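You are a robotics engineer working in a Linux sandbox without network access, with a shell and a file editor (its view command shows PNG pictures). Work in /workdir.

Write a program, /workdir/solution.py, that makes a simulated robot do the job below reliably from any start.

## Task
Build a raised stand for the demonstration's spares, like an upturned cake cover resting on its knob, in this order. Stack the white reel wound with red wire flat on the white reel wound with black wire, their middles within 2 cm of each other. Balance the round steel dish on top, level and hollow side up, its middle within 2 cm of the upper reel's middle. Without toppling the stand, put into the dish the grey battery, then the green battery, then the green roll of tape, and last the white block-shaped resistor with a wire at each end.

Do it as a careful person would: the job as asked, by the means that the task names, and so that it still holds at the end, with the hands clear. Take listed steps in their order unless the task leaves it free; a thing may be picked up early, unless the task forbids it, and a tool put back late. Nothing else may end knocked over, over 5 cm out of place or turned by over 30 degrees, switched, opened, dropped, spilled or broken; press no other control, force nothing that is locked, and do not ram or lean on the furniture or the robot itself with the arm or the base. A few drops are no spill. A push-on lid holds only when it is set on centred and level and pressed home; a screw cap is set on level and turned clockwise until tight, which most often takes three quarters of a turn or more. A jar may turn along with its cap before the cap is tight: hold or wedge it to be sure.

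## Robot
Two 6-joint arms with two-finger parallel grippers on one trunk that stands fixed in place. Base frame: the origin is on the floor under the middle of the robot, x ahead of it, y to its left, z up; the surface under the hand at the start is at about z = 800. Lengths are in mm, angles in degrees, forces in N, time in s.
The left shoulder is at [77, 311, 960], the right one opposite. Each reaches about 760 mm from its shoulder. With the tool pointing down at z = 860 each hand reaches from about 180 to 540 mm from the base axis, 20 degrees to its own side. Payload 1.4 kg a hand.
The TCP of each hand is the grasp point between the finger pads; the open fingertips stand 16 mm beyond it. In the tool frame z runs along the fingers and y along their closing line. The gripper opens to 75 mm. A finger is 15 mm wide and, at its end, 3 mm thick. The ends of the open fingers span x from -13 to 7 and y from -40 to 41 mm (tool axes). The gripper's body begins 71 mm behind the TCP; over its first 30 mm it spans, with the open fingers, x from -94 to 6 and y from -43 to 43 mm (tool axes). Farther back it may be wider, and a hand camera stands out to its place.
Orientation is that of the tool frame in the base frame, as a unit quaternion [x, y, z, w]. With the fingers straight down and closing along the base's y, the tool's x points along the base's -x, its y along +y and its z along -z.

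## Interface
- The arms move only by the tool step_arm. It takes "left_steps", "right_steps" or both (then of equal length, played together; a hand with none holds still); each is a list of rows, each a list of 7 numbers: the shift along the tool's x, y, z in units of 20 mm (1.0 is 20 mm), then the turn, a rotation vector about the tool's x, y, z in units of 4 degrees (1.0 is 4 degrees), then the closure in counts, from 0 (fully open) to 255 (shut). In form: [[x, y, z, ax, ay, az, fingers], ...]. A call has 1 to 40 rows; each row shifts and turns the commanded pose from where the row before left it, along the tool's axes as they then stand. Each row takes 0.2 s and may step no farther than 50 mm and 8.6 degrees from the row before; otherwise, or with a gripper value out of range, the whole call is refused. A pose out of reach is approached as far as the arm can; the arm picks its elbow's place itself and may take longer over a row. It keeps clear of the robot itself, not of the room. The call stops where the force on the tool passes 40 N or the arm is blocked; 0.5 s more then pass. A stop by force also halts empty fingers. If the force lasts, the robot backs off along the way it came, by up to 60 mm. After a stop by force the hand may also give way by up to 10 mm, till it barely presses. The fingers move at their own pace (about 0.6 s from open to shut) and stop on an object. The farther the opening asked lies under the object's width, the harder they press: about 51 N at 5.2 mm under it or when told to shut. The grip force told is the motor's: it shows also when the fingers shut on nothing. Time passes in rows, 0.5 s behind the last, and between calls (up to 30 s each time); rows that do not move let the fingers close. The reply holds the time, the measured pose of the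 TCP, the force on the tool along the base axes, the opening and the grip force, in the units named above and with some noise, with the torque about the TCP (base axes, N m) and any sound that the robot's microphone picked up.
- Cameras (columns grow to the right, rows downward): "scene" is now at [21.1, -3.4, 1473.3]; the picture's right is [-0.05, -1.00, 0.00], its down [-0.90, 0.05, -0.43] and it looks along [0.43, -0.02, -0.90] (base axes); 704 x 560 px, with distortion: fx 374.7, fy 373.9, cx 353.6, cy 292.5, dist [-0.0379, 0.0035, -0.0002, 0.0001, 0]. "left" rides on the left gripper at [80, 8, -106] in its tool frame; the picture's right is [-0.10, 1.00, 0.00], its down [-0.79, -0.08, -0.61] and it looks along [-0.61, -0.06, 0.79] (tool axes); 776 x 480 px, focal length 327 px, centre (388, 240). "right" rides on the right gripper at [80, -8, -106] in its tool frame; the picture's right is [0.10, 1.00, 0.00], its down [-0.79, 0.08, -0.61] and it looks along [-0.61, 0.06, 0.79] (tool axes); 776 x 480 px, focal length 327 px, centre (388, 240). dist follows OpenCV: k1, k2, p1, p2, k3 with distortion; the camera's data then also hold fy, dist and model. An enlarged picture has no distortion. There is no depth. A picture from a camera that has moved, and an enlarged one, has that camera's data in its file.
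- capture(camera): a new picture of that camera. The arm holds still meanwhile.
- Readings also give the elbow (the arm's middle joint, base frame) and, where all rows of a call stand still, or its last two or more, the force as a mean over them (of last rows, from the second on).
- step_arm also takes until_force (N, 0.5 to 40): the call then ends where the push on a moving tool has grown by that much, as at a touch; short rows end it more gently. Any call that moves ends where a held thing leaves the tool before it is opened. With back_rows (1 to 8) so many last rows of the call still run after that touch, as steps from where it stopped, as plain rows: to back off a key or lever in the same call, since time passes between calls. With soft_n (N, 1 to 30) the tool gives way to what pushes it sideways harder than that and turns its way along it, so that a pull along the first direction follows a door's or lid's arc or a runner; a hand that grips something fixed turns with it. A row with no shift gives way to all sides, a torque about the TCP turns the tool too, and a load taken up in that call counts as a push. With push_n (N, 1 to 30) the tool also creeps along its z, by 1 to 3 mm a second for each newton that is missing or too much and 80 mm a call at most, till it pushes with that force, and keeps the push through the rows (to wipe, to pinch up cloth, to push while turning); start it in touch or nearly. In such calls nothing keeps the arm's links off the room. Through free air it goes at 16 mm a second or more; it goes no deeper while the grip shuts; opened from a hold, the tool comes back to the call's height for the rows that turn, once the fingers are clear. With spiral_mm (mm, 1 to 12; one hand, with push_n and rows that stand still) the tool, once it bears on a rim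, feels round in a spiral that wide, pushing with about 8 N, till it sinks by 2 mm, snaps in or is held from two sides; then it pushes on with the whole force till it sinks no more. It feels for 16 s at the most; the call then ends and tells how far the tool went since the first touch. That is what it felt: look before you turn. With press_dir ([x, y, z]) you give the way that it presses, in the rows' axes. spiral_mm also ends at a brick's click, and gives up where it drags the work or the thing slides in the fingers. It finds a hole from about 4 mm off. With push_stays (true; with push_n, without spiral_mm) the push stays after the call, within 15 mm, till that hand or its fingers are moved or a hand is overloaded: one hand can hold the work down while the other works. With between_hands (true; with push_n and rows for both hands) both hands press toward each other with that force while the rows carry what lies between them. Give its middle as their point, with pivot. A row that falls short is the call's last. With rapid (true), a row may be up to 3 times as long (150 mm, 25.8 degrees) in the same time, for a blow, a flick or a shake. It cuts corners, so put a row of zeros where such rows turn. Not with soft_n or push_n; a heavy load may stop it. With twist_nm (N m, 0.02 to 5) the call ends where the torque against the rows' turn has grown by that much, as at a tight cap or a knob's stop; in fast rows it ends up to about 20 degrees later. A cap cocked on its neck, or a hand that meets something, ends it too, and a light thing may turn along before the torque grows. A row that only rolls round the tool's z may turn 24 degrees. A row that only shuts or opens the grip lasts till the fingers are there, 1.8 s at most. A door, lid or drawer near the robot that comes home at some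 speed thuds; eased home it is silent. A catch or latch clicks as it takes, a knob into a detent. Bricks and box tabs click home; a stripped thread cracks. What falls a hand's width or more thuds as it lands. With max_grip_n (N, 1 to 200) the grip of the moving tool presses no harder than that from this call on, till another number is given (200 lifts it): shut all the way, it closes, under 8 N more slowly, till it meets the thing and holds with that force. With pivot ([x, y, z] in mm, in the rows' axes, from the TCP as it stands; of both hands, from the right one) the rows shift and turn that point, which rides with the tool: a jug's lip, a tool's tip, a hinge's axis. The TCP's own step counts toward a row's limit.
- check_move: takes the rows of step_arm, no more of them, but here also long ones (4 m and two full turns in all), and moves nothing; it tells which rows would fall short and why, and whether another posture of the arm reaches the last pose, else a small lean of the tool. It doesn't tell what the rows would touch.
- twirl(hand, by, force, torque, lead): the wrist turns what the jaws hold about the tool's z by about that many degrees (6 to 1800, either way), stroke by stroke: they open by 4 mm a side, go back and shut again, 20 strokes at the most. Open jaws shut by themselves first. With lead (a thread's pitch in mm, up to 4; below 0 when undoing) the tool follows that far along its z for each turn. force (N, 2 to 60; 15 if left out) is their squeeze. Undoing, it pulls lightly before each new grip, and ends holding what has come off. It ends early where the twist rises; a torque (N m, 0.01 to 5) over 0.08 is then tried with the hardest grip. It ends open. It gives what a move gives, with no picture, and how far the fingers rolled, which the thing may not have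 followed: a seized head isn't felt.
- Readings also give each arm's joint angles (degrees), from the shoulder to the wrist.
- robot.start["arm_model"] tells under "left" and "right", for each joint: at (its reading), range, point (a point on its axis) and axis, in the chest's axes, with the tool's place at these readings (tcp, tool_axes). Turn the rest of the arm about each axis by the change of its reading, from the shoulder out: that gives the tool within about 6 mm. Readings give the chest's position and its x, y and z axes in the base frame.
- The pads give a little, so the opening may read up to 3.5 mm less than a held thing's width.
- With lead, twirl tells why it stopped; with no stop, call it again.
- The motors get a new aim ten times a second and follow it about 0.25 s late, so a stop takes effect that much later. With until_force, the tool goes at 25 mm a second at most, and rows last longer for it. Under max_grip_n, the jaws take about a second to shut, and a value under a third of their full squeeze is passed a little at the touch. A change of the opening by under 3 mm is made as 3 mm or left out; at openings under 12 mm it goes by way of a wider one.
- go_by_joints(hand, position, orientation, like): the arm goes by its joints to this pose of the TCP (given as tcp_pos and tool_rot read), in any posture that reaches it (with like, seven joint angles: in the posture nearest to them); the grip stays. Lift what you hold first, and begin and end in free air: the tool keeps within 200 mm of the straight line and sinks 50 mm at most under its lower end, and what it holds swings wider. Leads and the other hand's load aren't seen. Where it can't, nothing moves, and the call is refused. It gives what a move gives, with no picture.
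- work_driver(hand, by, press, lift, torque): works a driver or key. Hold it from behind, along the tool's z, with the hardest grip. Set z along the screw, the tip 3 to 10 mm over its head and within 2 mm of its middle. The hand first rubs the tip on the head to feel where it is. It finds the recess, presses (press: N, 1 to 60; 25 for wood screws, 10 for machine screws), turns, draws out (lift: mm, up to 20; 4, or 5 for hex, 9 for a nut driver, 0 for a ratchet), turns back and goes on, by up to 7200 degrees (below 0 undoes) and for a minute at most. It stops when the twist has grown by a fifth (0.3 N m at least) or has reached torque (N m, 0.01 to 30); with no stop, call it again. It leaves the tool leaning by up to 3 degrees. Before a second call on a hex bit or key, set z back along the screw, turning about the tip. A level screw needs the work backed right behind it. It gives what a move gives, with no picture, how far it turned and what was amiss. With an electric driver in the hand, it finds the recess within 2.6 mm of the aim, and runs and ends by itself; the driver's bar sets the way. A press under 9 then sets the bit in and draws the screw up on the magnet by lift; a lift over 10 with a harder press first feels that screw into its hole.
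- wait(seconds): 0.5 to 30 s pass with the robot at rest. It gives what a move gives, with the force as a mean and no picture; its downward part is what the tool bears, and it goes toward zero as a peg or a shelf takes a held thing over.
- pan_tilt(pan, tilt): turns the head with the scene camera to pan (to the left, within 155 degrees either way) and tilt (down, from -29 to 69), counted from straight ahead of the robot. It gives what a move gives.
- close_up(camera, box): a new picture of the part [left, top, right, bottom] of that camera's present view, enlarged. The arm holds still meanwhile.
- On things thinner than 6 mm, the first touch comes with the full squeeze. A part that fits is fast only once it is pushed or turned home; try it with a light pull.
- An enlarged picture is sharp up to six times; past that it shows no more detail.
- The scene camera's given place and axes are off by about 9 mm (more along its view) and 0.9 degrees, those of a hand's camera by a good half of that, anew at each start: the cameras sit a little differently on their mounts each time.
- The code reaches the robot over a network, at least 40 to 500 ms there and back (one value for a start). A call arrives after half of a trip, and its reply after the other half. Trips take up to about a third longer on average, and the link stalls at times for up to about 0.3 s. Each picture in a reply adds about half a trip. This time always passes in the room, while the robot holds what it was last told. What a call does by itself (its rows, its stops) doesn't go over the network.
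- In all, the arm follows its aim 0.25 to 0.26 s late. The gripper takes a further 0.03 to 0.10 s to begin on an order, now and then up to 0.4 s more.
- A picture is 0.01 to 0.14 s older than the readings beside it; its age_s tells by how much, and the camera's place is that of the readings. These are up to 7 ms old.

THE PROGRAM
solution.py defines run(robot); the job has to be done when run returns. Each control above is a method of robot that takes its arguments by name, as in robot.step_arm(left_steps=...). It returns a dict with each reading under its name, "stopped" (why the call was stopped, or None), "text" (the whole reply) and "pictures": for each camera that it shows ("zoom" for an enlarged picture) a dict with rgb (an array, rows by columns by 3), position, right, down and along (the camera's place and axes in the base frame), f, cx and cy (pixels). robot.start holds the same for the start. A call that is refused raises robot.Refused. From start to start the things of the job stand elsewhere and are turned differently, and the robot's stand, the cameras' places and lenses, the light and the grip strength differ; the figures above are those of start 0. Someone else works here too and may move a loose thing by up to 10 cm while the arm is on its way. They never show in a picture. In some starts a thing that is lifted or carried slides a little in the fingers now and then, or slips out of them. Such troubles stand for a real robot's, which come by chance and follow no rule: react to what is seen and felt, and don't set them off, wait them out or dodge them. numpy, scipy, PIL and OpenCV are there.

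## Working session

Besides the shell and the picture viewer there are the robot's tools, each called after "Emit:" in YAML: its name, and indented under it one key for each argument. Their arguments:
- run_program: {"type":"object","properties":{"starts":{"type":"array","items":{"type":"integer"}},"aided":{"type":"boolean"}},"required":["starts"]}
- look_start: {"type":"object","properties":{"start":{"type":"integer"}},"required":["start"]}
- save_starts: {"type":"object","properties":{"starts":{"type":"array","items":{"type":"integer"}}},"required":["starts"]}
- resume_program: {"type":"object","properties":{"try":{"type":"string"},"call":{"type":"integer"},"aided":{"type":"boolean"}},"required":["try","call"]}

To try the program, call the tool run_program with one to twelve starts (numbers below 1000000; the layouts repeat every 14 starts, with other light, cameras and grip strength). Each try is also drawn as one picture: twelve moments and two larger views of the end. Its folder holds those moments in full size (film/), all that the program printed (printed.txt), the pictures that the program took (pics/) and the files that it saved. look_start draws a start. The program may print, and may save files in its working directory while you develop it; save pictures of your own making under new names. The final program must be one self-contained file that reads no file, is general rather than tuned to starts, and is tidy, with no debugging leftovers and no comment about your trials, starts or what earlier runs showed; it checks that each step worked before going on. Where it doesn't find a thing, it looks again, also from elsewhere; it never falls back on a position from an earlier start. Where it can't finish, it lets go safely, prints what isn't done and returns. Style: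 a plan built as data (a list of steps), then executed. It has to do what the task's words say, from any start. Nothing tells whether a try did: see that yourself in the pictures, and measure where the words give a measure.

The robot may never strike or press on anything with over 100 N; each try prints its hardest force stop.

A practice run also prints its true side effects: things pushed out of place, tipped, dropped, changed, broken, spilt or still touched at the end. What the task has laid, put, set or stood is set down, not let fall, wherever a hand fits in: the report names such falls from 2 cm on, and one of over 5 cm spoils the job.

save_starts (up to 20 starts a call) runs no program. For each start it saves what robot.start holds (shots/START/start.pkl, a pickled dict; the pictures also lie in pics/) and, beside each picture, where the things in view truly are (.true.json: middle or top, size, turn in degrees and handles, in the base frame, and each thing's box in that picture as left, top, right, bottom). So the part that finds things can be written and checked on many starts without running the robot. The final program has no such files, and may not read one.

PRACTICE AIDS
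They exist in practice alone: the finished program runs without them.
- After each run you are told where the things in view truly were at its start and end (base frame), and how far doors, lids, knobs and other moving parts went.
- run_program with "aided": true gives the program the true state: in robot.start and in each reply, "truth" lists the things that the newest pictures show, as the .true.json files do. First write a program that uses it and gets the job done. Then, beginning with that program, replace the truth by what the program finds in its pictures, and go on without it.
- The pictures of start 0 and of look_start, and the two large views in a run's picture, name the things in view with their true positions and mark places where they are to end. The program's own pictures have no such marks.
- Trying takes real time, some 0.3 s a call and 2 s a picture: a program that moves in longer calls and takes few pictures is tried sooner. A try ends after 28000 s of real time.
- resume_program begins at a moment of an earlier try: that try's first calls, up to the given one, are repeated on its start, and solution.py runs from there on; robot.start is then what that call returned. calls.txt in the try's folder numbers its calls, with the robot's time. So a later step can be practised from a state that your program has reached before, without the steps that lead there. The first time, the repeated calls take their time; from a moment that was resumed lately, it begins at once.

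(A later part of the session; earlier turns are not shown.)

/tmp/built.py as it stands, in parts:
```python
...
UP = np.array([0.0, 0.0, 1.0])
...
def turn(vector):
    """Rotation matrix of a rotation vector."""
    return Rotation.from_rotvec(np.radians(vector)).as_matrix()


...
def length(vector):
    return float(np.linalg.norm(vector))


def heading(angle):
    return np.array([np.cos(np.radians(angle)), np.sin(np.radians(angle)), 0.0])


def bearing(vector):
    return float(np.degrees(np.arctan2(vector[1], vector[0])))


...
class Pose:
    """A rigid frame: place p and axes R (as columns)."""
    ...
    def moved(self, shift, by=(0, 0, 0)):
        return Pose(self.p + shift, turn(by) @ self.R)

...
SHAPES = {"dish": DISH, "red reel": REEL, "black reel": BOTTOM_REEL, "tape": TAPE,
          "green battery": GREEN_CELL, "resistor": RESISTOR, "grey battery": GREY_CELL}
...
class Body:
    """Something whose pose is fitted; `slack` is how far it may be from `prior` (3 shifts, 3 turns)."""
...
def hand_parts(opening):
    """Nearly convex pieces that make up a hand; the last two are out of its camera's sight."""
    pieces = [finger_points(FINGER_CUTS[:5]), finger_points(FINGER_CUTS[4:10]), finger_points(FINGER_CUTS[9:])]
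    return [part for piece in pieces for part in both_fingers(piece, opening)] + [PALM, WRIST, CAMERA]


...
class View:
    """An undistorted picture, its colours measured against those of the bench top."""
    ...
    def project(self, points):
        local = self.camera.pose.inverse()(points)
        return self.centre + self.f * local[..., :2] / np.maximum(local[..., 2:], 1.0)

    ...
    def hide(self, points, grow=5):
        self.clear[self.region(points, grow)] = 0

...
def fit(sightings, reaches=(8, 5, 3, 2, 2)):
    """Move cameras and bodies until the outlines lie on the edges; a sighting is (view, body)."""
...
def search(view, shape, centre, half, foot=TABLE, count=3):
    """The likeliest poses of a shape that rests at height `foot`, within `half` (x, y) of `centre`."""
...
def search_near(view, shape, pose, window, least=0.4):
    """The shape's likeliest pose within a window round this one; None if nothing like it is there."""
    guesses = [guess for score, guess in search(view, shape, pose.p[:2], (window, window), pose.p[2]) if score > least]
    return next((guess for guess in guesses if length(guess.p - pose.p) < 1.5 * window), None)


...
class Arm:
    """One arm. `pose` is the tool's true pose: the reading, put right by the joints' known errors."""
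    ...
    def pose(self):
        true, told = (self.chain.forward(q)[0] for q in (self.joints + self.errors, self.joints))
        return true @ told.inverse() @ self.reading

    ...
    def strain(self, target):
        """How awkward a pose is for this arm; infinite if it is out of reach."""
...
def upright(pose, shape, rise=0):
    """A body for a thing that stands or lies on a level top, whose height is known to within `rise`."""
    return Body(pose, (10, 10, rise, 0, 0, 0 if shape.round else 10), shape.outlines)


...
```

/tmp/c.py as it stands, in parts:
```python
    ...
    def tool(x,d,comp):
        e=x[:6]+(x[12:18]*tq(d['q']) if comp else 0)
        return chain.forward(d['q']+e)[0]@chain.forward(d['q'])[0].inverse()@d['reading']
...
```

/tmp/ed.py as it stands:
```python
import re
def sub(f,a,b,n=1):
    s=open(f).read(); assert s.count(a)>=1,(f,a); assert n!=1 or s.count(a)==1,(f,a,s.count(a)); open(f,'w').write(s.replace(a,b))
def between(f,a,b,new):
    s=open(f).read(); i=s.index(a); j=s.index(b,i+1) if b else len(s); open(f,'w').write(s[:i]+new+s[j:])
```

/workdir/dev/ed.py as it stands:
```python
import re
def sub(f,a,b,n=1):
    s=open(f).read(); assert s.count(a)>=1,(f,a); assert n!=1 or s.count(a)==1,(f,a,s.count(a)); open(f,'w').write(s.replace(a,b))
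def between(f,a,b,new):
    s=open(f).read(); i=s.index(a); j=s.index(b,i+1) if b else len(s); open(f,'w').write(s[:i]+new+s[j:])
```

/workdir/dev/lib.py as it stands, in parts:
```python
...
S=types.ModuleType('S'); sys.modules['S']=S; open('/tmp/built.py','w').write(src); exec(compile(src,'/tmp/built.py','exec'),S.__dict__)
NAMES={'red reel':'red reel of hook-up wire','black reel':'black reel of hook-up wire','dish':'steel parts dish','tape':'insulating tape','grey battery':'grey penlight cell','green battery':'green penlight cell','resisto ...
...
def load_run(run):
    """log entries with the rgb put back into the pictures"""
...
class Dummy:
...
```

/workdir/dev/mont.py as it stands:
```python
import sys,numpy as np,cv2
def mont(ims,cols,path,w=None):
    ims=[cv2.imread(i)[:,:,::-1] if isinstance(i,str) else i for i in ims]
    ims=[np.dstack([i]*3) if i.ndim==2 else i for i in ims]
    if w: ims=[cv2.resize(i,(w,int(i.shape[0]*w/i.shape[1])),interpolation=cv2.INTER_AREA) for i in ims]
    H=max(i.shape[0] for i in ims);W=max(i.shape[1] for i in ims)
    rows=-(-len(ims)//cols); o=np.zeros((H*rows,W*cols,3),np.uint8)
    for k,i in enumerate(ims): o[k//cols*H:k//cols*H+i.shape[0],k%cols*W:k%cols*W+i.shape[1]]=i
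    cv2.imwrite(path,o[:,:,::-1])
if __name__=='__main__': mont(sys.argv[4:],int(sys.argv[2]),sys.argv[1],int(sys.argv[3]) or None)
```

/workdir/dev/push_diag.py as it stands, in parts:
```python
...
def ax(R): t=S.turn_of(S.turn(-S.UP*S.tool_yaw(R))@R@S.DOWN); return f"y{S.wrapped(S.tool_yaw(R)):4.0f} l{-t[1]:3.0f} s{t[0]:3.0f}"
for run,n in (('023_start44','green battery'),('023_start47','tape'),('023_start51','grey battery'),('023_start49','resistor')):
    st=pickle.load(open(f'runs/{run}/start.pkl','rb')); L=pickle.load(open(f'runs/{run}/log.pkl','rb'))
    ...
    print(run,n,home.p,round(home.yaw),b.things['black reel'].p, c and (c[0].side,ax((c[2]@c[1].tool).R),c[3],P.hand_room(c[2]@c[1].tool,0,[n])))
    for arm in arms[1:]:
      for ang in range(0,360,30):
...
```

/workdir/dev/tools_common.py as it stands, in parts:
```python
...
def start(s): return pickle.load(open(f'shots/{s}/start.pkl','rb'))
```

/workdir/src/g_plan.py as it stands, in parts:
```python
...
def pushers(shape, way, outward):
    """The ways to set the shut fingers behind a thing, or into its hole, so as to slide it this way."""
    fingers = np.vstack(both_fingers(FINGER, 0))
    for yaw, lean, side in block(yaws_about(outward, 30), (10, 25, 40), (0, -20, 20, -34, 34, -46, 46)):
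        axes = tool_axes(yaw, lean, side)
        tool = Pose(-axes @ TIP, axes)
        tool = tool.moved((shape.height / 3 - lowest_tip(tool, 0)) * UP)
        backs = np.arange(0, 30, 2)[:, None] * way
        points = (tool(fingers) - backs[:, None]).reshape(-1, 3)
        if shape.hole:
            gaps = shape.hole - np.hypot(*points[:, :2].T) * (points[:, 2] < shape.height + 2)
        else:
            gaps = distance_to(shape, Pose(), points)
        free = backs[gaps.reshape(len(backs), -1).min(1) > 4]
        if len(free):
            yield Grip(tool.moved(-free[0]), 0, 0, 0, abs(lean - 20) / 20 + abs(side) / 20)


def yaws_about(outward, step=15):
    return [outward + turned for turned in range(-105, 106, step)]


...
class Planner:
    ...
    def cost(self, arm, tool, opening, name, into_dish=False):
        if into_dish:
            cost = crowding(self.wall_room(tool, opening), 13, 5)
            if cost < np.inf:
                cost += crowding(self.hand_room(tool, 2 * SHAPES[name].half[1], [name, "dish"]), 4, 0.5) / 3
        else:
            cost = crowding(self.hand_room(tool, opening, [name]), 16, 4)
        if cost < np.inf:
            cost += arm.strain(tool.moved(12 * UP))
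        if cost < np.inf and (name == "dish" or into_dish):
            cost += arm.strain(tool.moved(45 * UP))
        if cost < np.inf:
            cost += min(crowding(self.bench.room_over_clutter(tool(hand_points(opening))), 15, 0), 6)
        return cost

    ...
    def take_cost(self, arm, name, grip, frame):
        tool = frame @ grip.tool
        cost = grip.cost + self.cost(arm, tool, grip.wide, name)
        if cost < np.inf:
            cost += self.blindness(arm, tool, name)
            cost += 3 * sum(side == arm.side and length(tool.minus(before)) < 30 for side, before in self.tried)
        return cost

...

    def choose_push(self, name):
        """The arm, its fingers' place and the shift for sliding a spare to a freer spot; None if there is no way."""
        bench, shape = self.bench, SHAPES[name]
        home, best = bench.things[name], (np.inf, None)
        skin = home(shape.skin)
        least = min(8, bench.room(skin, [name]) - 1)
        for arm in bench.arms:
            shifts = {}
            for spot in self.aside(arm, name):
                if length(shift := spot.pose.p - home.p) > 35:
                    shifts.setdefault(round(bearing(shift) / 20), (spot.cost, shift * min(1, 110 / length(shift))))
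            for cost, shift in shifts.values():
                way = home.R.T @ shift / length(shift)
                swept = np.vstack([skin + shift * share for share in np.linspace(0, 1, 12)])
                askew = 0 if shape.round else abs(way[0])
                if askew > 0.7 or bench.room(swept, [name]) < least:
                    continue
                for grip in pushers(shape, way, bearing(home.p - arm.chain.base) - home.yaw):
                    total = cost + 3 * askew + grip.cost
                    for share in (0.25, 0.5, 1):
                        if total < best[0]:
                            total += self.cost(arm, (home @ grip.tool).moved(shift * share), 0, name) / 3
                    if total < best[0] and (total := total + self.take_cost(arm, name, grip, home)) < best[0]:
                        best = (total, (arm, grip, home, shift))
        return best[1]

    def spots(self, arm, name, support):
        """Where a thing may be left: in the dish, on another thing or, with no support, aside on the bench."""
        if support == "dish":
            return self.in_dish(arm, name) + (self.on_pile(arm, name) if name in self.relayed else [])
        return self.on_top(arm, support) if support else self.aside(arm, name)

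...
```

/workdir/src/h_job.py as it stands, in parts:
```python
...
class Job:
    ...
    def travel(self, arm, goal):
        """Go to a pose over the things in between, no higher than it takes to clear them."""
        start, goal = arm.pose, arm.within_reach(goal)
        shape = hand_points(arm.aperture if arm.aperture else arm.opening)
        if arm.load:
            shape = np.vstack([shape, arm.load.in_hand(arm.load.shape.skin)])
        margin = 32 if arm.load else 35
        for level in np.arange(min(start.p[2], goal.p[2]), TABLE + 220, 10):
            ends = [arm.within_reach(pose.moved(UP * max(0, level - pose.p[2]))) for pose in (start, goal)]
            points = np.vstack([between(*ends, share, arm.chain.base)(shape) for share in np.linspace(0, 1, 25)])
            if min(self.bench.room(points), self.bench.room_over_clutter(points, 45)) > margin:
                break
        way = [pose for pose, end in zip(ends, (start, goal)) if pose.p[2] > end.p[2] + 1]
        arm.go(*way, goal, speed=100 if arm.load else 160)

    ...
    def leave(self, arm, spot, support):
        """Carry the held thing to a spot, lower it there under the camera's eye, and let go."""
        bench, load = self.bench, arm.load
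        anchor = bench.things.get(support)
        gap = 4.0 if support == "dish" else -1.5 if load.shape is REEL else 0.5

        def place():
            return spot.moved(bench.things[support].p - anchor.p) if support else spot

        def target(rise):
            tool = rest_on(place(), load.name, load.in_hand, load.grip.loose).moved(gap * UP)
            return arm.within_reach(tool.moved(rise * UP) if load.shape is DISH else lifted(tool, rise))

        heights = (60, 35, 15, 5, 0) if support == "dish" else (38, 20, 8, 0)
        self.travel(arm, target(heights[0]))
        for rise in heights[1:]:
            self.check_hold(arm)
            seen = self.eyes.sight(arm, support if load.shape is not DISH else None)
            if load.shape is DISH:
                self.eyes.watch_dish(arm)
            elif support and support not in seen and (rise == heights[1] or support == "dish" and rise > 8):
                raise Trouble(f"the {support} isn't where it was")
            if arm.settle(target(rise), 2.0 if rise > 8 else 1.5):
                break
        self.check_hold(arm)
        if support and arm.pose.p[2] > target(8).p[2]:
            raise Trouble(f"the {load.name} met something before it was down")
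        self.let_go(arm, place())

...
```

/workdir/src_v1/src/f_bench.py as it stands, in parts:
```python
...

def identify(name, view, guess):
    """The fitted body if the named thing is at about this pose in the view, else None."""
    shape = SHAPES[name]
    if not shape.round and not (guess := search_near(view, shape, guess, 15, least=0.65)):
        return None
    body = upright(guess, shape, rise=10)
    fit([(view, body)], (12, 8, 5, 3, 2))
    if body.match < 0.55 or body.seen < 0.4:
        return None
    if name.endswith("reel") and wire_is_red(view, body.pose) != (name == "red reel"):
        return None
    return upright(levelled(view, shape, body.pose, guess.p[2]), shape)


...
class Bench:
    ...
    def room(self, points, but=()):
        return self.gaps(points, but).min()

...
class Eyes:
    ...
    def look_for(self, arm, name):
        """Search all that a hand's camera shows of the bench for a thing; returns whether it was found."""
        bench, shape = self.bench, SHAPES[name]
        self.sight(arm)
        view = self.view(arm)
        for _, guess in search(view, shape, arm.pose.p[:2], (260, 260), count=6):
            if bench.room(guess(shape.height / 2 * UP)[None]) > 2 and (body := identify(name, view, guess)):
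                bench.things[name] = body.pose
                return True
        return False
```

View /tmp/m1.png

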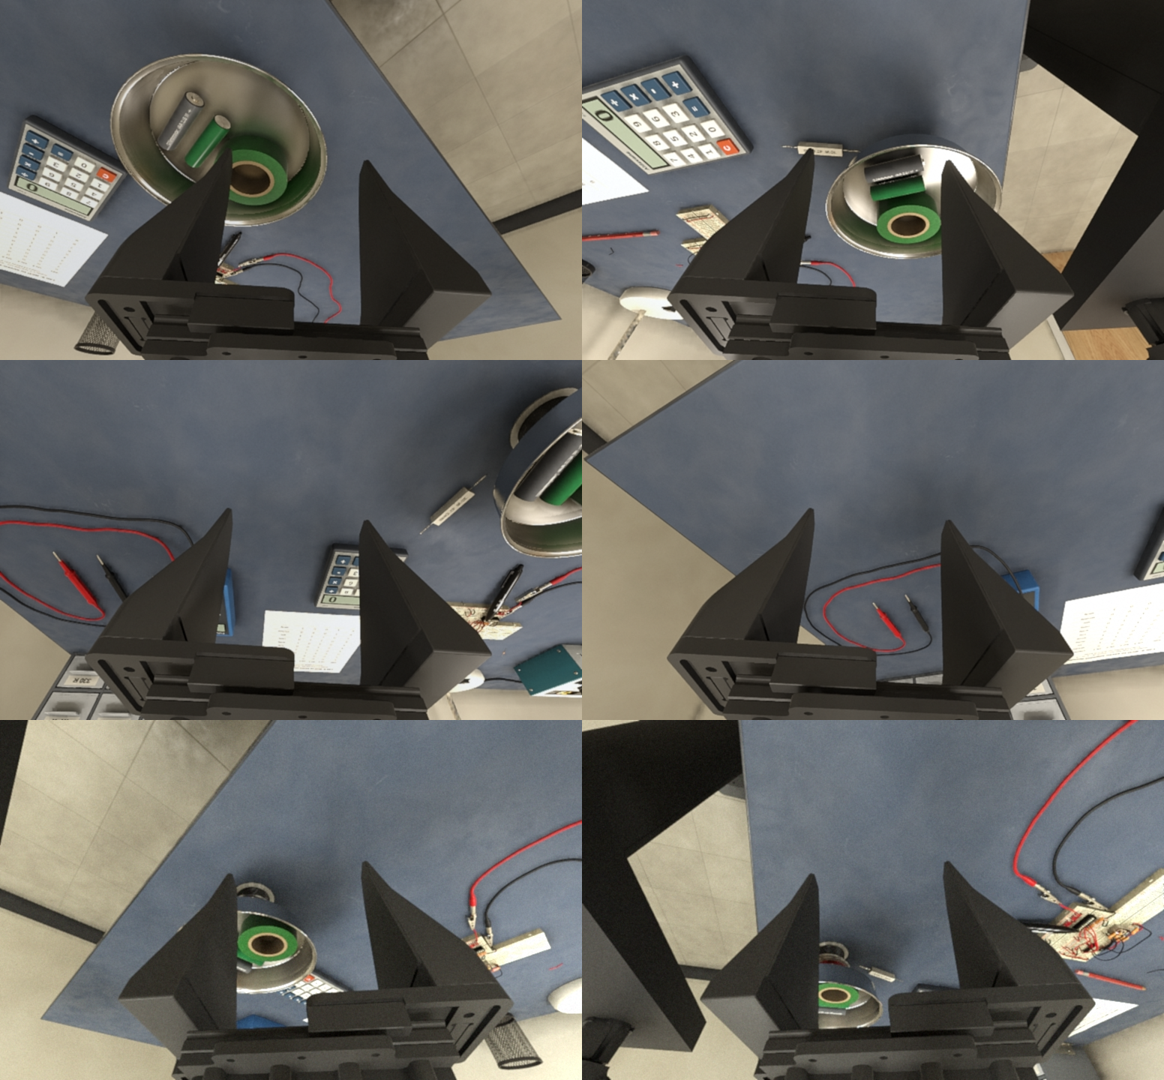

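```bash
cd /workdir && cat dev/replay.py | head -30; cat > /tmp/t.py <<'E'
from lib import *
run='runs/023_start46'
L=load_run(run); st=pickle.load(open(run+'/start.pkl','rb'))
k=[i for i,(c,a,r) in enumerate(L) if c=='map' and 'resistor' not in r['things']]
for i in range(k[0],k[2]):
    c,a,r=L[i]
    if c=='state' and r['side']=='right':
        arm=S.Arm(Dummy(st),'right'); arm.mount=S.Pose(*r['mount']); arm.errors=r['errors']; arm.reading=S.Pose(*r['reading']); arm.joints=r['joints']; arm.opening=r['opening']
        view=S.View(L[i+2][2]['pictures']['right'],S.Body(arm.pose@arm.mount))
        for part in S.hand_parts(arm.opening)[:-2]: view.hide(arm.pose(part),4)
        sh=S.RESISTOR; px=view.project(np.array([497,-105,809.])); print('view',i,px)
        for sc,g in S.search(view,sh,arm.pose.p[:2],(260,260),count=6):
            o=f'   {sc:.2f} {g.p} {g.yaw:.0f}'
            if S.length(g.p[:2]-(497,-105))<40:
                n=S.search(view,sh,g.p[:2],(15,15)); b=S.upright(g,sh,10); S.fit([(view,b)],(12,8,5,3,2)); px=view.project(g(9*S.UP)).astype(int); o+=f' near {n[0][0]:.2f} match {b.match:.2f} seen {b.seen:.2f} bright {view.bright[px[1],px[0]]:.2f} white {view.colours["white"][px[1],px[0]]:.2f}'
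            print(o)
E
./py /tmp/t.py
```

```text
"""replay the sights of runs offline with the present code"""
from lib import *
P=lambda v: None if v is None else S.Pose(*v)
INV={v:k for k,v in NAMES.items()}
class R:
    def __init__(s,r): s.r=r
    def capture(s,camera): return s.r
def states(run):
    L=load_run(run); s=int(run.split('start')[-1]); st=None
    f=f'{run}/start.pkl'
    st=pickle.load(open(f,'rb')) if os.path.exists(f) else pickle.load(open(f'shots/{s}/start.pkl','rb'))
    for i,(c,a,r) in enumerate(L):
        if c!='state': continue
        arm=S.Arm(Dummy(st),r['side'])
        for k in('mount','reading','sighted'): setattr(arm,k,P(r[k]))
        for k in('mount_known','errors','joints','opening'): setattr(arm,k,r[k])
        arm.errors=arm.errors.copy()
        if r['load']:
            arm.load=S.Load(r['load'][0],P(r['load'][2]),None,None); arm.load.in_hand=P(r['load'][1])
        b=S.Bench.__new__(S.Bench); b.things={n:P(v) for n,v in r['things'].items()}
        reply=L[i+1][2]
        yield arm,b,S.Eyes(R(reply),b),r['wanted'],reply
def truth_of(reply): return {INV[t['name']]:t for t in reply.get('truth') or [] if t['name'] in INV}
def spy_align():
    out={}
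    f=S.Eyes.align
    def g(s,view,start,marks,wanted):
        r=f(s,view,start,marks,wanted); sc=sum(b.match*b.seen for b in r[1].values())
        if 'sc' not in out or sc>out['sc']: out.update(sc=sc,view=view,marks=marks,r=r)
        return r
view 473 [227.96 196.81]
   0.40 [ 635.82 -133.08  800.  ] 0
   0.38 [560.82  27.42 800.  ] 120
view 477 [321.56 212.49]
   0.52 [ 497.84 -115.86  800.  ] 160 near 0.52 match 1.00 seen 0.76 bright 1.55 white 0.28
   0.51 [353.84 -70.86 800.  ] 140
   0.38 [ 653.84 -138.36  800.  ] 0
view 481 [616.48 202.59]
   0.89 [ 739.66 -286.73  800.  ] 90
   0.88 [ 739.66 -180.23  800.  ] 90
   0.86 [ 739.66 -241.73  800.  ] 90
   0.57 [ 496.66 -115.73  800.  ] 160 near 0.57 match 1.00 seen 1.00 bright 1.92 white 1.00
   0.51 [ 709.66 -205.73  800.  ] 90
   0.35 [ 741.16 -318.23  800.  ] 100
view 485 [1141.74   10.21]
view 515 [229.31 190.64]
   0.44 [565.24  30.15 800.  ] 130
   0.39 [ 635.74 -128.85  800.  ] 0
view 519 [321.48 211.29]
   0.54 [ 498.83 -115.59  800.  ] 160 near 0.54 match 1.00 seen 0.81 bright 1.63 white 0.51
   0.53 [357.83 -72.09 800.  ] 140
   0.35 [ 656.33 -141.09  800.  ] 0
   0.32 [341.33 -45.09 800.  ] 100
view 523 [615.64 204.33]
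   0.79 [ 739.16 -288.96  800.  ] 90
   0.70 [ 739.16 -249.96  800.  ] 90
   0.59 [ 739.16 -183.96  800.  ] 90
   0.57 [ 499.16 -114.96  800.  ] 160 near 0.57 match 0.95 seen 1.00 bright 1.91 white 1.00
   0.56 [ 739.16 -218.46  800.  ] 90
   0.47 [ 710.66 -204.96  800.  ] 90
view 527 [1130.16   12.35]
```

```bash
cd /workdir && cat > /tmp/e.py <<'E'
from ed import *
f='src/f_bench.py'
sub(f,'''def identify(name, view, guess):
    """The fitted body if the named thing is at about this pose in the view, else None."""
    shape = SHAPES[name]
    if not shape.round and not (guess := search_near(view, shape, guess, 15, least=0.65)):
        return None
    body = upright(guess, shape, rise=10)
    fit([(view, body)], (12, 8, 5, 3, 2))
    if body.match < 0.55 or body.seen < 0.4:
''','''def identify(name, view, guess, doubt=0.0):
    """The fitted body if the named thing is at about this pose in the view, else None.

    With some `doubt` about its colour, as in the shade, its edges have to fit so much better.
    """
    shape = SHAPES[name]
    if not shape.round and not (guess := search_near(view, shape, guess, 15, least=0.65 - doubt)):
        return None
    body = upright(guess, shape, rise=10)
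    fit([(view, body)], (12, 8, 5, 3, 2))
    if body.match < 0.55 + doubt or body.seen < 0.4:
''')
sub(f,'''        for _, guess in search(view, shape, arm.pose.p[:2], (260, 260), count=6):
            if bench.room(guess(shape.height / 2 * UP)[None]) > 2 and (body := identify(name, view, guess)):
                bench.things[name] = body.pose
                return True
''','''        for _, guess in search(view, shape, arm.pose.p[:2], (260, 260), count=10):
            if bench.room(guess(shape.height / 2 * UP)[None]) < 2:
                continue
            if body := identify(name, view, guess) or identify(name, view, guess, doubt=0.25):
                bench.things[name] = body.pose
                return True
''')
sub('dev/push_diag.py',"(('023_start44','green battery'),('023_start47','tape'),('023_start51','grey battery'),('023_start49','resistor'))","(('023_start46','resistor'),)")
E
./py /tmp/e.py; ./py dev/push_diag.py
```

```text
023_start46 resistor [ 498.82 -110.15  800.  ] 161 [403.19 -76.09 800.  ] ('right', 'y  19 l 13 s 45', array([ -45.38, -100.2 ,    0.  ]), np.float64(9.194780833125865))
   0 no pushers
   30 askew 0.7 swept 30 | 22 st inf bl 0.0 y  79 l 13 s 45 | 15 st 3.1 bl 0.0 y  62 l 32 s 39 | 15 st 3.1 bl 0.0 y  62 l 32 s 39
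   60 askew 0.2 swept 30 | 23 st inf bl 0.0 y  84 l 29 s 30 | 17 st 0.0 bl 0.0 y  19 l 13 s 45 | 17 st 0.0 bl 0.0 y  19 l 13 s 45
   90 askew 0.3 swept 26 | 30 st inf bl 0.0 y  84 l 29 s 30 | 22 st 0.0 bl 0.0 y  19 l 13 s 45 | 22 st 0.0 bl 0.0 y  19 l 13 s 45
   120 askew 0.8 swept 9 | 38 st inf bl 0.0 y  75 l 12 s 33 | 31 st 1.6 bl 0.0 y  54 l 29 s 30 | 31 st 1.6 bl 0.0 y  54 l 29 s 30
   210 askew 0.7 swept 17 | 35 st inf bl 0.0 y  75 l 12 s 33 | 12 st 2.3 bl 0.0 y  82 l 42 s 15 | 12 st 2.3 bl 0.0 y  82 l 42 s 15
   240 askew 0.2 swept 29 | 28 st inf bl 0.0 y 114 l 29 s 30 | 10 st 0.2 bl 0.0 y  19 l 13 s 45 | 10 st 0.2 bl 0.0 y  19 l 13 s 45
   270 askew 0.3 swept 30 | 22 st inf bl 0.0 y 109 l 13 s 45 | 3 st 0.0 bl 1.5 y  15 l 12 s 33 | 3 st 0.0 bl 1.5 y  15 l 12 s 33
   300 askew 0.8 swept 30 | 20 st inf bl 0.0 y 109 l 13 s 45 | 2 st 2.3 bl 0.0 y  77 l 26 s 18 | 2 st 2.3 bl 0.0 y  77 l 26 s 18
   330 no pushers
```

```bash
cd /workdir && cat > /tmp/e.py <<'E'
from ed import *
f='src/g_plan.py'
between(f,'''    def choose_push(self, name):''','''    def spots(self, arm, name, support):''','''    def shifts(self, name):
        """The clear ways along which a thing may be slid, each with the cost of where it ends."""
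        bench, home = self.bench, self.bench.things[name]
        skin, stand = home(SHAPES[name].skin), bench.things.get("black reel", home).p
        least = min(8, bench.room(skin, [name]) - 1)
        for angle in range(0, 360, 15):
            shift = 80 * heading(angle)
            swept, end = np.vstack([skin + shift * share for share in np.linspace(0, 1, 9)]), home.p + shift
            if bench.room(swept, [name]) > least and (np.linalg.norm(bench.bare - end[:2], axis=1) < 20).any():
                reach = min(length((end - arm.chain.base)[:2]) for arm in bench.arms)
                lacks = 165 - length(end - stand), reach - 450, 35 - bench.room(skin + shift, [name])
                yield shift, np.maximum(lacks, 0).sum() / 10

    def choose_push(self, name):
        """The arm, grip, frame and shift for sliding a spare to a freer place; None if there is no way."""
        shape, home, best = SHAPES[name], self.bench.things[name], (np.inf, None)
        for shift, cost in sorted(self.shifts(name), key=lambda option: option[1]):
            way = home.R.T @ shift / length(shift)
            askew = 0 if shape.round else abs(way[0])
            for arm in self.bench.arms if askew < 0.75 else ():
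                for grip in pushers(shape, way, bearing(home.p - arm.chain.base) - home.yaw):
                    total = cost + 3 * askew
                    for share in (0.25, 0.5, 1):
                        if total + grip.cost < best[0]:
                            total += self.cost(arm, (home @ grip.tool).moved(shift * share), 0, name) / 3
                    if total + grip.cost < best[0]:
                        total += self.take_cost(arm, name, grip, home)
                        best = min(best, (total, (arm, grip, home, shift)), key=lambda option: option[0])
        return best[1]

''')
sub(f,'yaws_about(outward, 30), (10, 25, 40), (0, -20, 20, -34, 34, -46, 46)','yaws_about(outward, 21), (10, 25, 40), (0, -20, 20, -34, 34, -46, 46)')
sub('dev/push_diag.py',"(('023_start46','resistor'),)","(('023_start46','resistor'),('023_start44','green battery'),('023_start47','tape'),('023_start51','grey battery'),('023_start49','resistor'))")
sub('dev/push_diag.py',"arms[1:]","arms[2:]")
E
./py /tmp/e.py; ./py dev/push_diag.py;  (timeout 550 ./py dev/moved_test.py 1 14 1 2 3 4 5 6 7 > /tmp/m1.txt &  timeout 550 ./py dev/moved_test.py 2 14 8 9 10 11 12 13 14 > /tmp/m2.txt; wait); cat /tmp/m1.txt /tmp/m2.txt | grep -E "NO PUSH|fail" | cut -c1-150; cat /tmp/m1.txt /tmp/m2.txt | grep -o -E "room [0-9]+ shift" | awk '{printf $2" "}';  cat /tmp/m1.txt /tmp/m2.txt | grep -o -E " [0-9]+s " | tr -d '\n'
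```

```text
023_start46 resistor [ 498.82 -110.15  800.  ] 161 [403.19 -76.09 800.  ] ('right', 'y  47 l 32 s 39', array([-40.  , -69.28,   0.  ]), np.float64(13.219251518433769))
023_start44 green battery [443.97 -71.01 800.  ] 32 [395.6   -1.52 800.  ] None
023_start47 tape [ 465.7  -104.47  800.  ] 0 [393.68 -72.71 800.  ] ('right', 'y  42 l 29 s 30', array([ 20.71, -77.27,   0.  ]), np.float64(5.265831073452202))
023_start51 grey battery [541.41 -64.27 800.  ] 95 [452.91 -38.87 800.  ] None
023_start49 resistor [ 332.38 -106.79  800.  ] 145 [380.97   9.44 800.  ] None
3 NO PUSH resistor [460.72 -16.53] yaw -133 rim gap -28 centre 56 room 20
6 NO PUSH tape [ 444.2  -125.77] yaw -4 rim gap -40 centre 65 room 8
dish 52 fail 0 fail outside rim 0
red reel 91 fail 0 fail outside rim 0
tape 91 fail 1 fail outside rim 0
green battery 81 fail 0 fail outside rim 0
resistor 63 fail 1 fail outside rim 0
grey battery 69 fail 0 fail outside rim 0
11 NO PUSH tape [459.07   4.77] yaw -158 rim gap -35 centre 71 room 13
11 NO PUSH tape [455.75   4.92] yaw -158 rim gap -38 centre 68 room 10
13 NO PUSH grey battery [ 643.66 -187.63] yaw -26 rim gap 130 centre 231 room 92
13 NO PUSH grey battery [ 606.82 -183.95] yaw -26 rim gap 103 centre 204 room 56
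14 NO PUSH grey battery [ 633.67 -266.25] yaw -90 rim gap 227 centre 327 room 135
dish 59 fail 0 fail outside rim 0
red reel 89 fail 0 fail outside rim 0
tape 93 fail 2 fail outside rim 0
green battery 68 fail 0 fail outside rim 0
resistor 56 fail 0 fail outside rim 0
grey battery 63 fail 3 fail outside rim 3
20 14 5 11 7 15 12 9 9 14 13 5 13 23 14 5 14 15 14 21 18 15 15 6 28 19 15 19 28 7 6 7 9 14 15 15 17 13 5 16 22 8 8 25 22 7 5 8 7 12 19 17 12 7 15 15 14 11 16 18 11 7 16  4s  3s  4s  4s  4s  4s  4s  5s  4s  1s  1s  3s  4s  2s  3s  3s  1s  1s  3s  1s  2s  2s  3s  3s  1s  2s  1s  2s  1s  2s  3s  3s  1s  4s  3s  4s  1s  2s  3s  1s  1s  2s  4s  1s  2s  6s  3s  3s  3s  2s  1s  2s  2s  5s  4s  4s  5s  2s  2s  2s  1s  1s  1s 
```

```bash
cd /workdir && cat > /tmp/t.py <<'E'
import re,glob,numpy as np
for run in sorted(glob.glob('runs/01[2-9]*')+glob.glob('runs/02*')):
    name=None;k=0
    for l in open(run+'/printed.txt'):
        m=re.search(r"CHOOSE \('([^']*)'",l)
        if m: name=m.group(1);k=0
        m=re.search(r'load ([\d.]+) d\[([^\]]*)\].*? tilt ([\d.]+)(.*)',l)
        if m:
            k+=1; d=np.array(m.group(2).split(),float)
            lim=(9,7) if name=='dish' and k==1 else (3.5,4)
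            if np.linalg.norm(d[:3])>lim[0] or np.linalg.norm(d[3:])>lim[1] or float(m.group(1))<0.5: print(run[5:],name,k,m.group(1),d,m.group(3),m.group(4)[:50])
E
python3 /tmp/t.py
```

```text
012_start11 dish 3 0.58 [ 2.9  2.1  1.5 -0.5  0.8  1.2] 1.4  | true [392.0, -1.0, 885.0] tilt 1 yaw 174.0
012_start11 grey battery 1 0.73 [2.2 0.  5.6 0.  0.  0. ] 1.9  | true [467.0, -353.0, 830.0] tilt 42 yaw 107.0
012_start11 grey battery 4 0.81 [-0.8  0.   4.6  0.   0.   0. ] 0.7  | true [359.0, 17.0, 888.0] tilt 43 yaw -109.0 RE
012_start11 tape 2 1.00 [ 0.3  0.   3.9 -0.2  1.8  0.2] 2.2  | true [416.0, 10.0, 948.0] tilt 2 yaw 143.0 RELE
012_start11 dish 2 0.59 [ 8.1 -4.  -3.9 -1.3  0.9 -5.6] 3.4  | true [383.0, -16.0, 897.0] tilt 4 yaw -176.0
012_start12 dish 2 0.46 [0. 0. 0. 0. 0. 0.] 2.3  | true [375.0, -37.0, 897.0] tilt 3 yaw 165.0
012_start15 resistor 4 0.91 [-2.6  0.   3.   0.   0.   0. ] 0.5  | true [417.0, -64.0, 887.0] tilt 0 yaw 156.0 REL
012_start15 resistor 5 0.92 [ 2.8  0.  -3.7  0.   0.   0. ] 0.4  | true [414.0, -64.0, 879.0] tilt 0 yaw 156.0 REL
012_start7 red reel 2 0.77 [ 2.8 -0.3  0.3  0.6  4.1 -0.2] 4.5  | true [389.0, 22.0, 870.0] tilt 6 yaw 31.0 RELER
012_start8 grey battery 2 0.84 [ 2.7  0.  -2.7  0.   0.   0. ] 0.8  | true [407.0, -70.0, 934.0] tilt 1 yaw -172.0 RE
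012_start9 dish 2 0.83 [-1.7  2.   3.9 -2.  -1.  -1.7] 3.8  | true [462.0, -26.0, 890.0] tilt 4 yaw 152.0
020_start11 dish 2 0.62 [-0.6  3.9 -3.4 -0.9  0.9 -0.9] 3.5  | true [388.0, 15.0, 895.0] tilt 4 yaw 175.0
020_start11 grey battery 1 0.77 [1.6 0.  5.3 0.  0.  0. ] 2.2  | true [469.0, -353.0, 830.0] tilt 6 yaw 108.0
020_start20 green battery 1 0.86 [-2.5  0.   3.2  0.   0.   0. ] 0.7  | true [445.0, -382.0, 829.0] tilt 1 yaw -60.0
020_start20 green battery 2 0.94 [ 2.7  0.  -2.7  0.   0.   0. ] 0.5  | true [396.0, -113.0, 933.0] tilt 2 yaw 1.0 RELE
020_start22 dish 1 0.70 [ 9.4  2.8  0.2  0.3 -0.9  7.1] 2.2  | true [440.0, 132.0, 844.0] tilt 2 yaw 90.0
020_start22 resistor 4 0.85 [ 0.7  0.  -3.5  0.   0.   0. ] 0.3  | true [371.0, -38.0, 889.0] tilt 2 yaw -77.0 REL
020_start23 dish 1 0.93 [ 8.3 -3.2 -0.1  0.1 -0.7 -7.2] 3.1  | true [390.0, 119.0, 835.0] tilt 4 yaw -180.0
020_start24 grey battery 3 0.81 [ 3.1  0.  -2.9  0.   0.   0. ] 0.3  | true [382.0, 41.0, 910.0] tilt 3 yaw 73.0 RELER
020_start24 resistor 3 0.89 [-6.3  0.  -2.3  0.   0.   0. ] 0.1  | true [407.0, -8.0, 905.0] tilt 1 yaw -16.0 RELE
020_start24 resistor 4 0.90 [6.6 0.  1.6 0.  0.  0. ] 0.3  | true [402.0, -7.0, 885.0] tilt 1 yaw -16.0 RELE
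020_start25 dish 2 0.49 [0. 0. 0. 0. 0. 0.] 2.6  | true [393.0, 21.0, 897.0] tilt 4 yaw 173.0
020_start27 resistor 4 0.95 [ 1.2  0.  -4.1  0.   0.   0. ] 0.4  | true [451.0, -29.0, 885.0] tilt 1 yaw 96.0 RELE
021_start29 grey battery 1 0.83 [2.3 0.  4.4 0.  0.  0. ] 0.5  | true [491.0, -283.0, 831.0] tilt 5 yaw 81.0
021_start32 dish 1 0.97 [ 9.4 -1.2 -1.6 -1.5 -0.1 -7.7] 2.8  | true [393.0, 98.0, 834.0] tilt 3 yaw -82.0
021_start33 dish 1 0.94 [ 8.8 -2.4 -1.6 -0.1 -0.3 -4.8] 3.0  | true [405.0, 107.0, 833.0] tilt 3 yaw -83.0
022_start100 resistor 3 0.79 [-0.9  0.   7.5  0.   0.   0. ] 0.6  
022_start100 resistor 4 0.83 [-0.1  0.  -7.9  0.   0.   0. ] 0.3  
022_start101 green battery 1 0.81 [-2.5  0.   3.2  0.   0.   0. ] 1.8  
022_start103 dish 1 0.93 [ 8.7 -1.7 -2.3 -1.2 -0.  -6.2] 2.5  
022_start103 grey battery 1 0.74 [6.6 0.  8.2 0.  0.  0. ] 1.0  
022_start103 grey battery 2 0.78 [-6.6  0.  -8.2  0.   0.   0. ] 10.4  
022_start103 grey battery 5 0.82 [2.1 0.  5.1 0.  0.  0. ] 10.1  
022_start105 dish 4 0.58 [ 4.6  1.2 -0.9  0.1 -0.   3.2] 1.0  
022_start106 dish 1 0.81 [ 8.6  1.9 -2.5  0.9 -0.2  7.4] 2.2  
022_start108 dish 2 0.76 [ 5.5 -0.1  3.4  0.2 -0.3  3.8] 3.1  
022_start108 resistor 3 0.87 [-5.9  0.  -1.4  0.   0.   0. ] 0.2  
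022_start108 resistor 5 0.88 [6.1 0.  1.8 0.  0.  0. ] 0.2  
022_start109 dish 2 0.48 [0. 0. 0. 0. 0. 0.] 2.6  
022_start109 dish 3 0.48 [0. 0. 0. 0. 0. 0.] 0.9  
022_start109 grey battery 1 0.80 [4.8 0.  1.3 0.  0.  0. ] 1.9  
022_start109 resistor 1 0.89 [ 4.8  0.  -2.7  0.   0.   0. ] 1.3  
022_start109 resistor 2 0.89 [-1.9  0.   4.3  0.   0.   0. ] 2.2  
022_start109 resistor 4 0.86 [-7.1  0.  -2.5  0.   0.   0. ] 0.1  
022_start109 resistor 5 0.92 [5.7 0.  0.4 0.  0.  0. ] 0.5  
022_start110 resistor 4 0.90 [-3.2  0.   5.4  0.   0.   0. ] 0.3  
022_start111 dish 1 0.73 [ 8.9 -2.1  0.3  2.3 -0.9  7.2] 1.6  
022_start111 resistor 1 0.86 [-2.3  0.   6.3  0.   0.   0. ] 0.7  
023_start44 dish 1 0.79 [ 9.7  1.  -0.7  1.6  1.   6.5] 2.0  | true [401.0, 133.0, 845.0] tilt 3 yaw -11.0
023_start46 resistor 3 0.83 [2.2 0.  5.4 0.  0.  0. ] 0.3  | true [505.0, -106.0, 823.0] tilt 0 yaw -19.0
023_start46 resistor 4 0.83 [-4.2  0.  -2.4  0.   0.   0. ] 0.3  | true [505.0, -105.0, 818.0] tilt 0 yaw -19.0
023_start46 dish 1 0.85 [ 8.8 -1.7 -3.9 -1.7  0.3 -6.3] 2.0  | true [393.0, 99.0, 831.0] tilt 2 yaw -82.0
023_start47 dish 1 0.93 [ 8.6 -1.6 -2.6 -1.4  0.9 -5.8] 3.2  | true [404.0, 104.0, 833.0] tilt 3 yaw -83.0
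023_start51 dish 1 0.87 [10.1 -1.9 -0.9 -0.8 -0.1 -7.3] 2.0  | true [389.0, 120.0, 834.0] tilt 2 yaw -179.0
023_start51 dish 2 0.94 [ 3.  -1.3  6.1  0.3  0.8 -0.7] 4.2  | true [452.0, -43.0, 879.0] tilt 4 yaw 172.0
```

```bash
cd /workdir && cat > /tmp/t.py <<'E'
from lib import *
for run in sorted(glob.glob('runs/020*')+glob.glob('runs/021*')+glob.glob('runs/023*')):
    L=pickle.load(open(run+'/log.pkl','rb')); st=pickle.load(open(run+'/start.pkl','rb'))
    cmd={s:S.Pose(st[s+'_tcp_pos'],S.Rotation.from_quat(st[s+'_tool_rot']).as_matrix()) for s in('left','right')}
    held=False; out=[]
    for c,a,r in L:
        if c=='go_by_joints': cmd[a['hand']]=S.Pose(a['position'],S.Rotation.from_quat(a['orientation']).as_matrix())
        if c!='step_arm': continue
        s='left' if 'left_steps' in a else 'right'; zs=[]
        for k,row in enumerate(a[s+'_steps']):
            cmd[s]=cmd[s]@S.Pose(np.array(row[:3])*20,S.turn(np.array(row[3:6])*4)); zs.append(cmd[s].p)
        T={t['name']:t for t in r.get('truth') or []}; d=T.get(NAMES['dish'])
        if a.get('max_grip_n')==200 and a[s+'_steps'][0][6]==255 and r[s+'_gripper_width']>2 and not out: held=3; z0=(cmd[s].p[2],r[s+'_tcp_pos'][2])
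        if held:
            held-=1; out.append(f"cmd {cmd[s].p[2]-z0[1]:.0f} (max {max(z[2] for z in zs)-z0[1]:.0f}) read {r[s+'_tcp_pos'][2]-z0[1]:.0f} true {d['centre'][2]-821 if d else -1:.0f}")
            if r['stopped']: print(np.round(zs)[::2].T)
        if r['stopped']: cmd[s]=S.Pose(r[s+'_tcp_pos'],S.Rotation.from_quat(r[s+'_tool_rot']).as_matrix())
    print(run[5:],' | '.join(out))
E
./py /tmp/t.py
```

```text
020_start11 cmd 0 (max 0) read 0 true 2 | cmd 41 (max 41) read 26 true 25 | cmd 85 (max 88) read 77 true 74
020_start20 cmd -9 (max -9) read 0 true 1 | cmd 40 (max 40) read 18 true 15 | cmd 86 (max 86) read 73 true 73
020_start21 cmd -5 (max -5) read 0 true 1 | cmd 40 (max 40) read 28 true 26 | cmd 87 (max 88) read 80 true 76
020_start22 cmd -8 (max -8) read 0 true 3 | cmd 40 (max 40) read 24 true 23 | cmd 86 (max 86) read 79 true 76
020_start23 cmd -6 (max -6) read 0 true 3 | cmd 41 (max 41) read 16 true 14 | cmd 87 (max 87) read 69 true 68
020_start24 cmd -8 (max -8) read 0 true 1 | cmd 39 (max 39) read 27 true 25 | cmd 88 (max 88) read 79 true 77
020_start25 cmd -5 (max -5) read 0 true 1 | cmd 38 (max 38) read 25 true 22 | cmd 90 (max 90) read 82 true 76
020_start27 cmd 7 (max 7) read 0 true 1 | cmd 40 (max 40) read 13 true 11 | cmd 89 (max 89) read 75 true 70
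021_start28 
021_start29 cmd -6 (max -6) read 0 true 1 | cmd 41 (max 41) read 23 true 20 | cmd 88 (max 88) read 76 true 71
021_start30 
021_start31 cmd -6 (max -6) read 0 true 1 | cmd 39 (max 39) read 23 true 20 | cmd 86 (max 86) read 78 true 74
021_start32 cmd -6 (max -6) read 0 true 2 | cmd 39 (max 39) read 14 true 13 | cmd 79 (max 79) read 66 true 67
021_start33 cmd -7 (max -7) read 0 true 2 | cmd 40 (max 40) read 14 true 12 | cmd 85 (max 85) read 67 true 64
023_start44 cmd -5 (max -5) read 0 true 1 | cmd 41 (max 41) read 26 true 24 | cmd 86 (max 87) read 77 true 74
023_start46 cmd -9 (max -9) read 0 true 2 | cmd 40 (max 40) read 12 true 10 | cmd 83 (max 83) read 70 true 68
023_start47 cmd -6 (max -6) read 0 true 1 | cmd 41 (max 41) read 16 true 12 | cmd 93 (max 93) read 79 true 79
[[ 422.  419.  418.  418.  418.  417.  416.  414.  412.  411.  409.  408.]
 [  68.   63.   61.   58.   53.   42.   14.  -24.  -61.  -99. -136. -164.]
 [ 889.  908.  914.  917.  918.  918.  919.  920.  922.  923.  924.  925.]]
023_start48 cmd -7 (max -7) read 0 true 1 | cmd 40 (max 40) read 18 true 14 | cmd 86 (max 86) read 81 true 16
023_start49 
023_start51 cmd -9 (max -9) read 0 true 2 | cmd 41 (max 41) read 15 true 13 | cmd 88 (max 88) read 66 true 58
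```

```bash
cd /workdir && cat > /tmp/e.py <<'E'
from ed import *
f='src/h_job.py'
sub(f,"margin = 32 if arm.load else 35","margin = 43 if arm.load else 35")
sub(f,"else (38, 20, 8, 0)","else (45, 22, 8, 0)")
sub('src/g_plan.py',"cost += arm.strain(tool.moved(45 * UP))","cost += arm.strain(tool.moved(48 * UP))")
E
./py /tmp/e.py; cat dev/resurvey.py; cat > /tmp/t.py <<'E'
from lib import *
L=load_run('runs/023_start48')
k=[i for i,(c,a,r) in enumerate(L) if c=='map']
j=[n for n,i in enumerate(k) if 'dish' not in L[i][2]['things']][0]
ims=[(i,r['pictures']['zoom']['rgb']) for i,(c,a,r) in enumerate(L) if k[j-1]<i<k[j] and c=='close_up']
print([(i,L[i][1]) for i,_ in ims])
ims=[m for _,m in ims]
Image.fromarray(np.vstack([np.hstack([ims[1],ims[3]]),np.hstack([ims[4],ims[5]])])).resize((1100,875)).save('/tmp/m1.png')
E
./py /tmp/t.py
```

```text
"""replay whole surveys; a close-up is answered by the logged one of that survey with the nearest box"""
from replay import *
class FakeRobot:
    def close_up(s,camera,box):
        a,r=min(s.shots,key=lambda x:np.abs(np.array(x[0]['box'])-box).sum()); s.n+=1
        return r
for run in sys.argv[1:]:
    L=load_run(run); T={}; rb=FakeRobot(); b=S.Bench.__new__(S.Bench); b.robot=rb; b.arms=[]; b.things={}; b.carried=set(); b.hidden={}; b.head_error=None
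    p=next(r for c,a,r in L if c=='capture')['pictures']['scene']; b.head=S.View(p,S.Body(S.camera_pose(p)))
    out=[]; off=None
    for i,(c,a,r) in enumerate(L):
        if c=='state':
            if r['load']: b.carried.add(r['load'][0])
            continue
        if c!='map': T.update(truth_of(r)); continue
        j=i
        while L[j-1][0]=='close_up': j-=1
        rb.shots=[(a_,r_) for _,a_,r_ in L[j:i]]; rb.n=0
        if off is not None:
            for n,t in T.items():
                if n in b.carried and n in b.things and np.linalg.norm(b.things[n].p[:2]-off-t['centre'][:2])>20:
                    b.things[n]=S.Pose([*(t['centre'][:2]+off),t['centre'][2]-S.SHAPES[n].height/2],S.turn([0,0,t['yaw']]))
        b.survey()
        e={n:b.things[n].p[:2]-T[n]['centre'][:2] for n in b.things if n in T}
        off=np.median(list(e.values()),0)
        bad=[f"{n}:{(v-off).round(0)}" for n,v in e.items() if np.linalg.norm(v-off)>5]+[f"MISS {n}" for n in S.SHAPES if n not in b.things]
        out.append(f"{rb.n}"+(str(bad) if bad else ''))
    print(run[5:],off,' '.join(out))
[(208, {'camera': 'scene', 'box': [59, 205, 311, 406]}), (209, {'camera': 'scene', 'box': [235, 212, 470, 399]}), (210, {'camera': 'scene', 'box': [394, 205, 646, 406]}), (211, {'camera': 'scene', 'box': [239, 259, 357, 352]}), (212, {'camera': 'scene', 'box': [374, 191, 492, 285]}), (213, {'camera': 'scene', 'box': [374, 191, 491, 285]}), (214, {'camera': 'scene', 'box': [317, 259, 435, 353]}), (215, {'camera': 'scene', 'box': [446, 174, 563, 267]}), (216, {'camera': 'scene', 'box': [360, 251, 477, 344]}), (217, {'camera': 'scene', 'box': [337, 259, 455, 352]}), (218, {'camera': 'scene', 'box': [360, 253, 477, 347]}), (219, {'camera': 'scene', 'box': [335, 264, 452, 357]}), (220, {'camera':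 'scene', 'box': [377, 245, 495, 338]}), (221, {'camera': 'scene', 'box': [446, 244, 563, 338]}), (222, {'camera': 'scene', 'box': [342, 229, 459, 323]}), (223, {'camera': 'scene', 'box': [346, 240, 463, 334]})]
```

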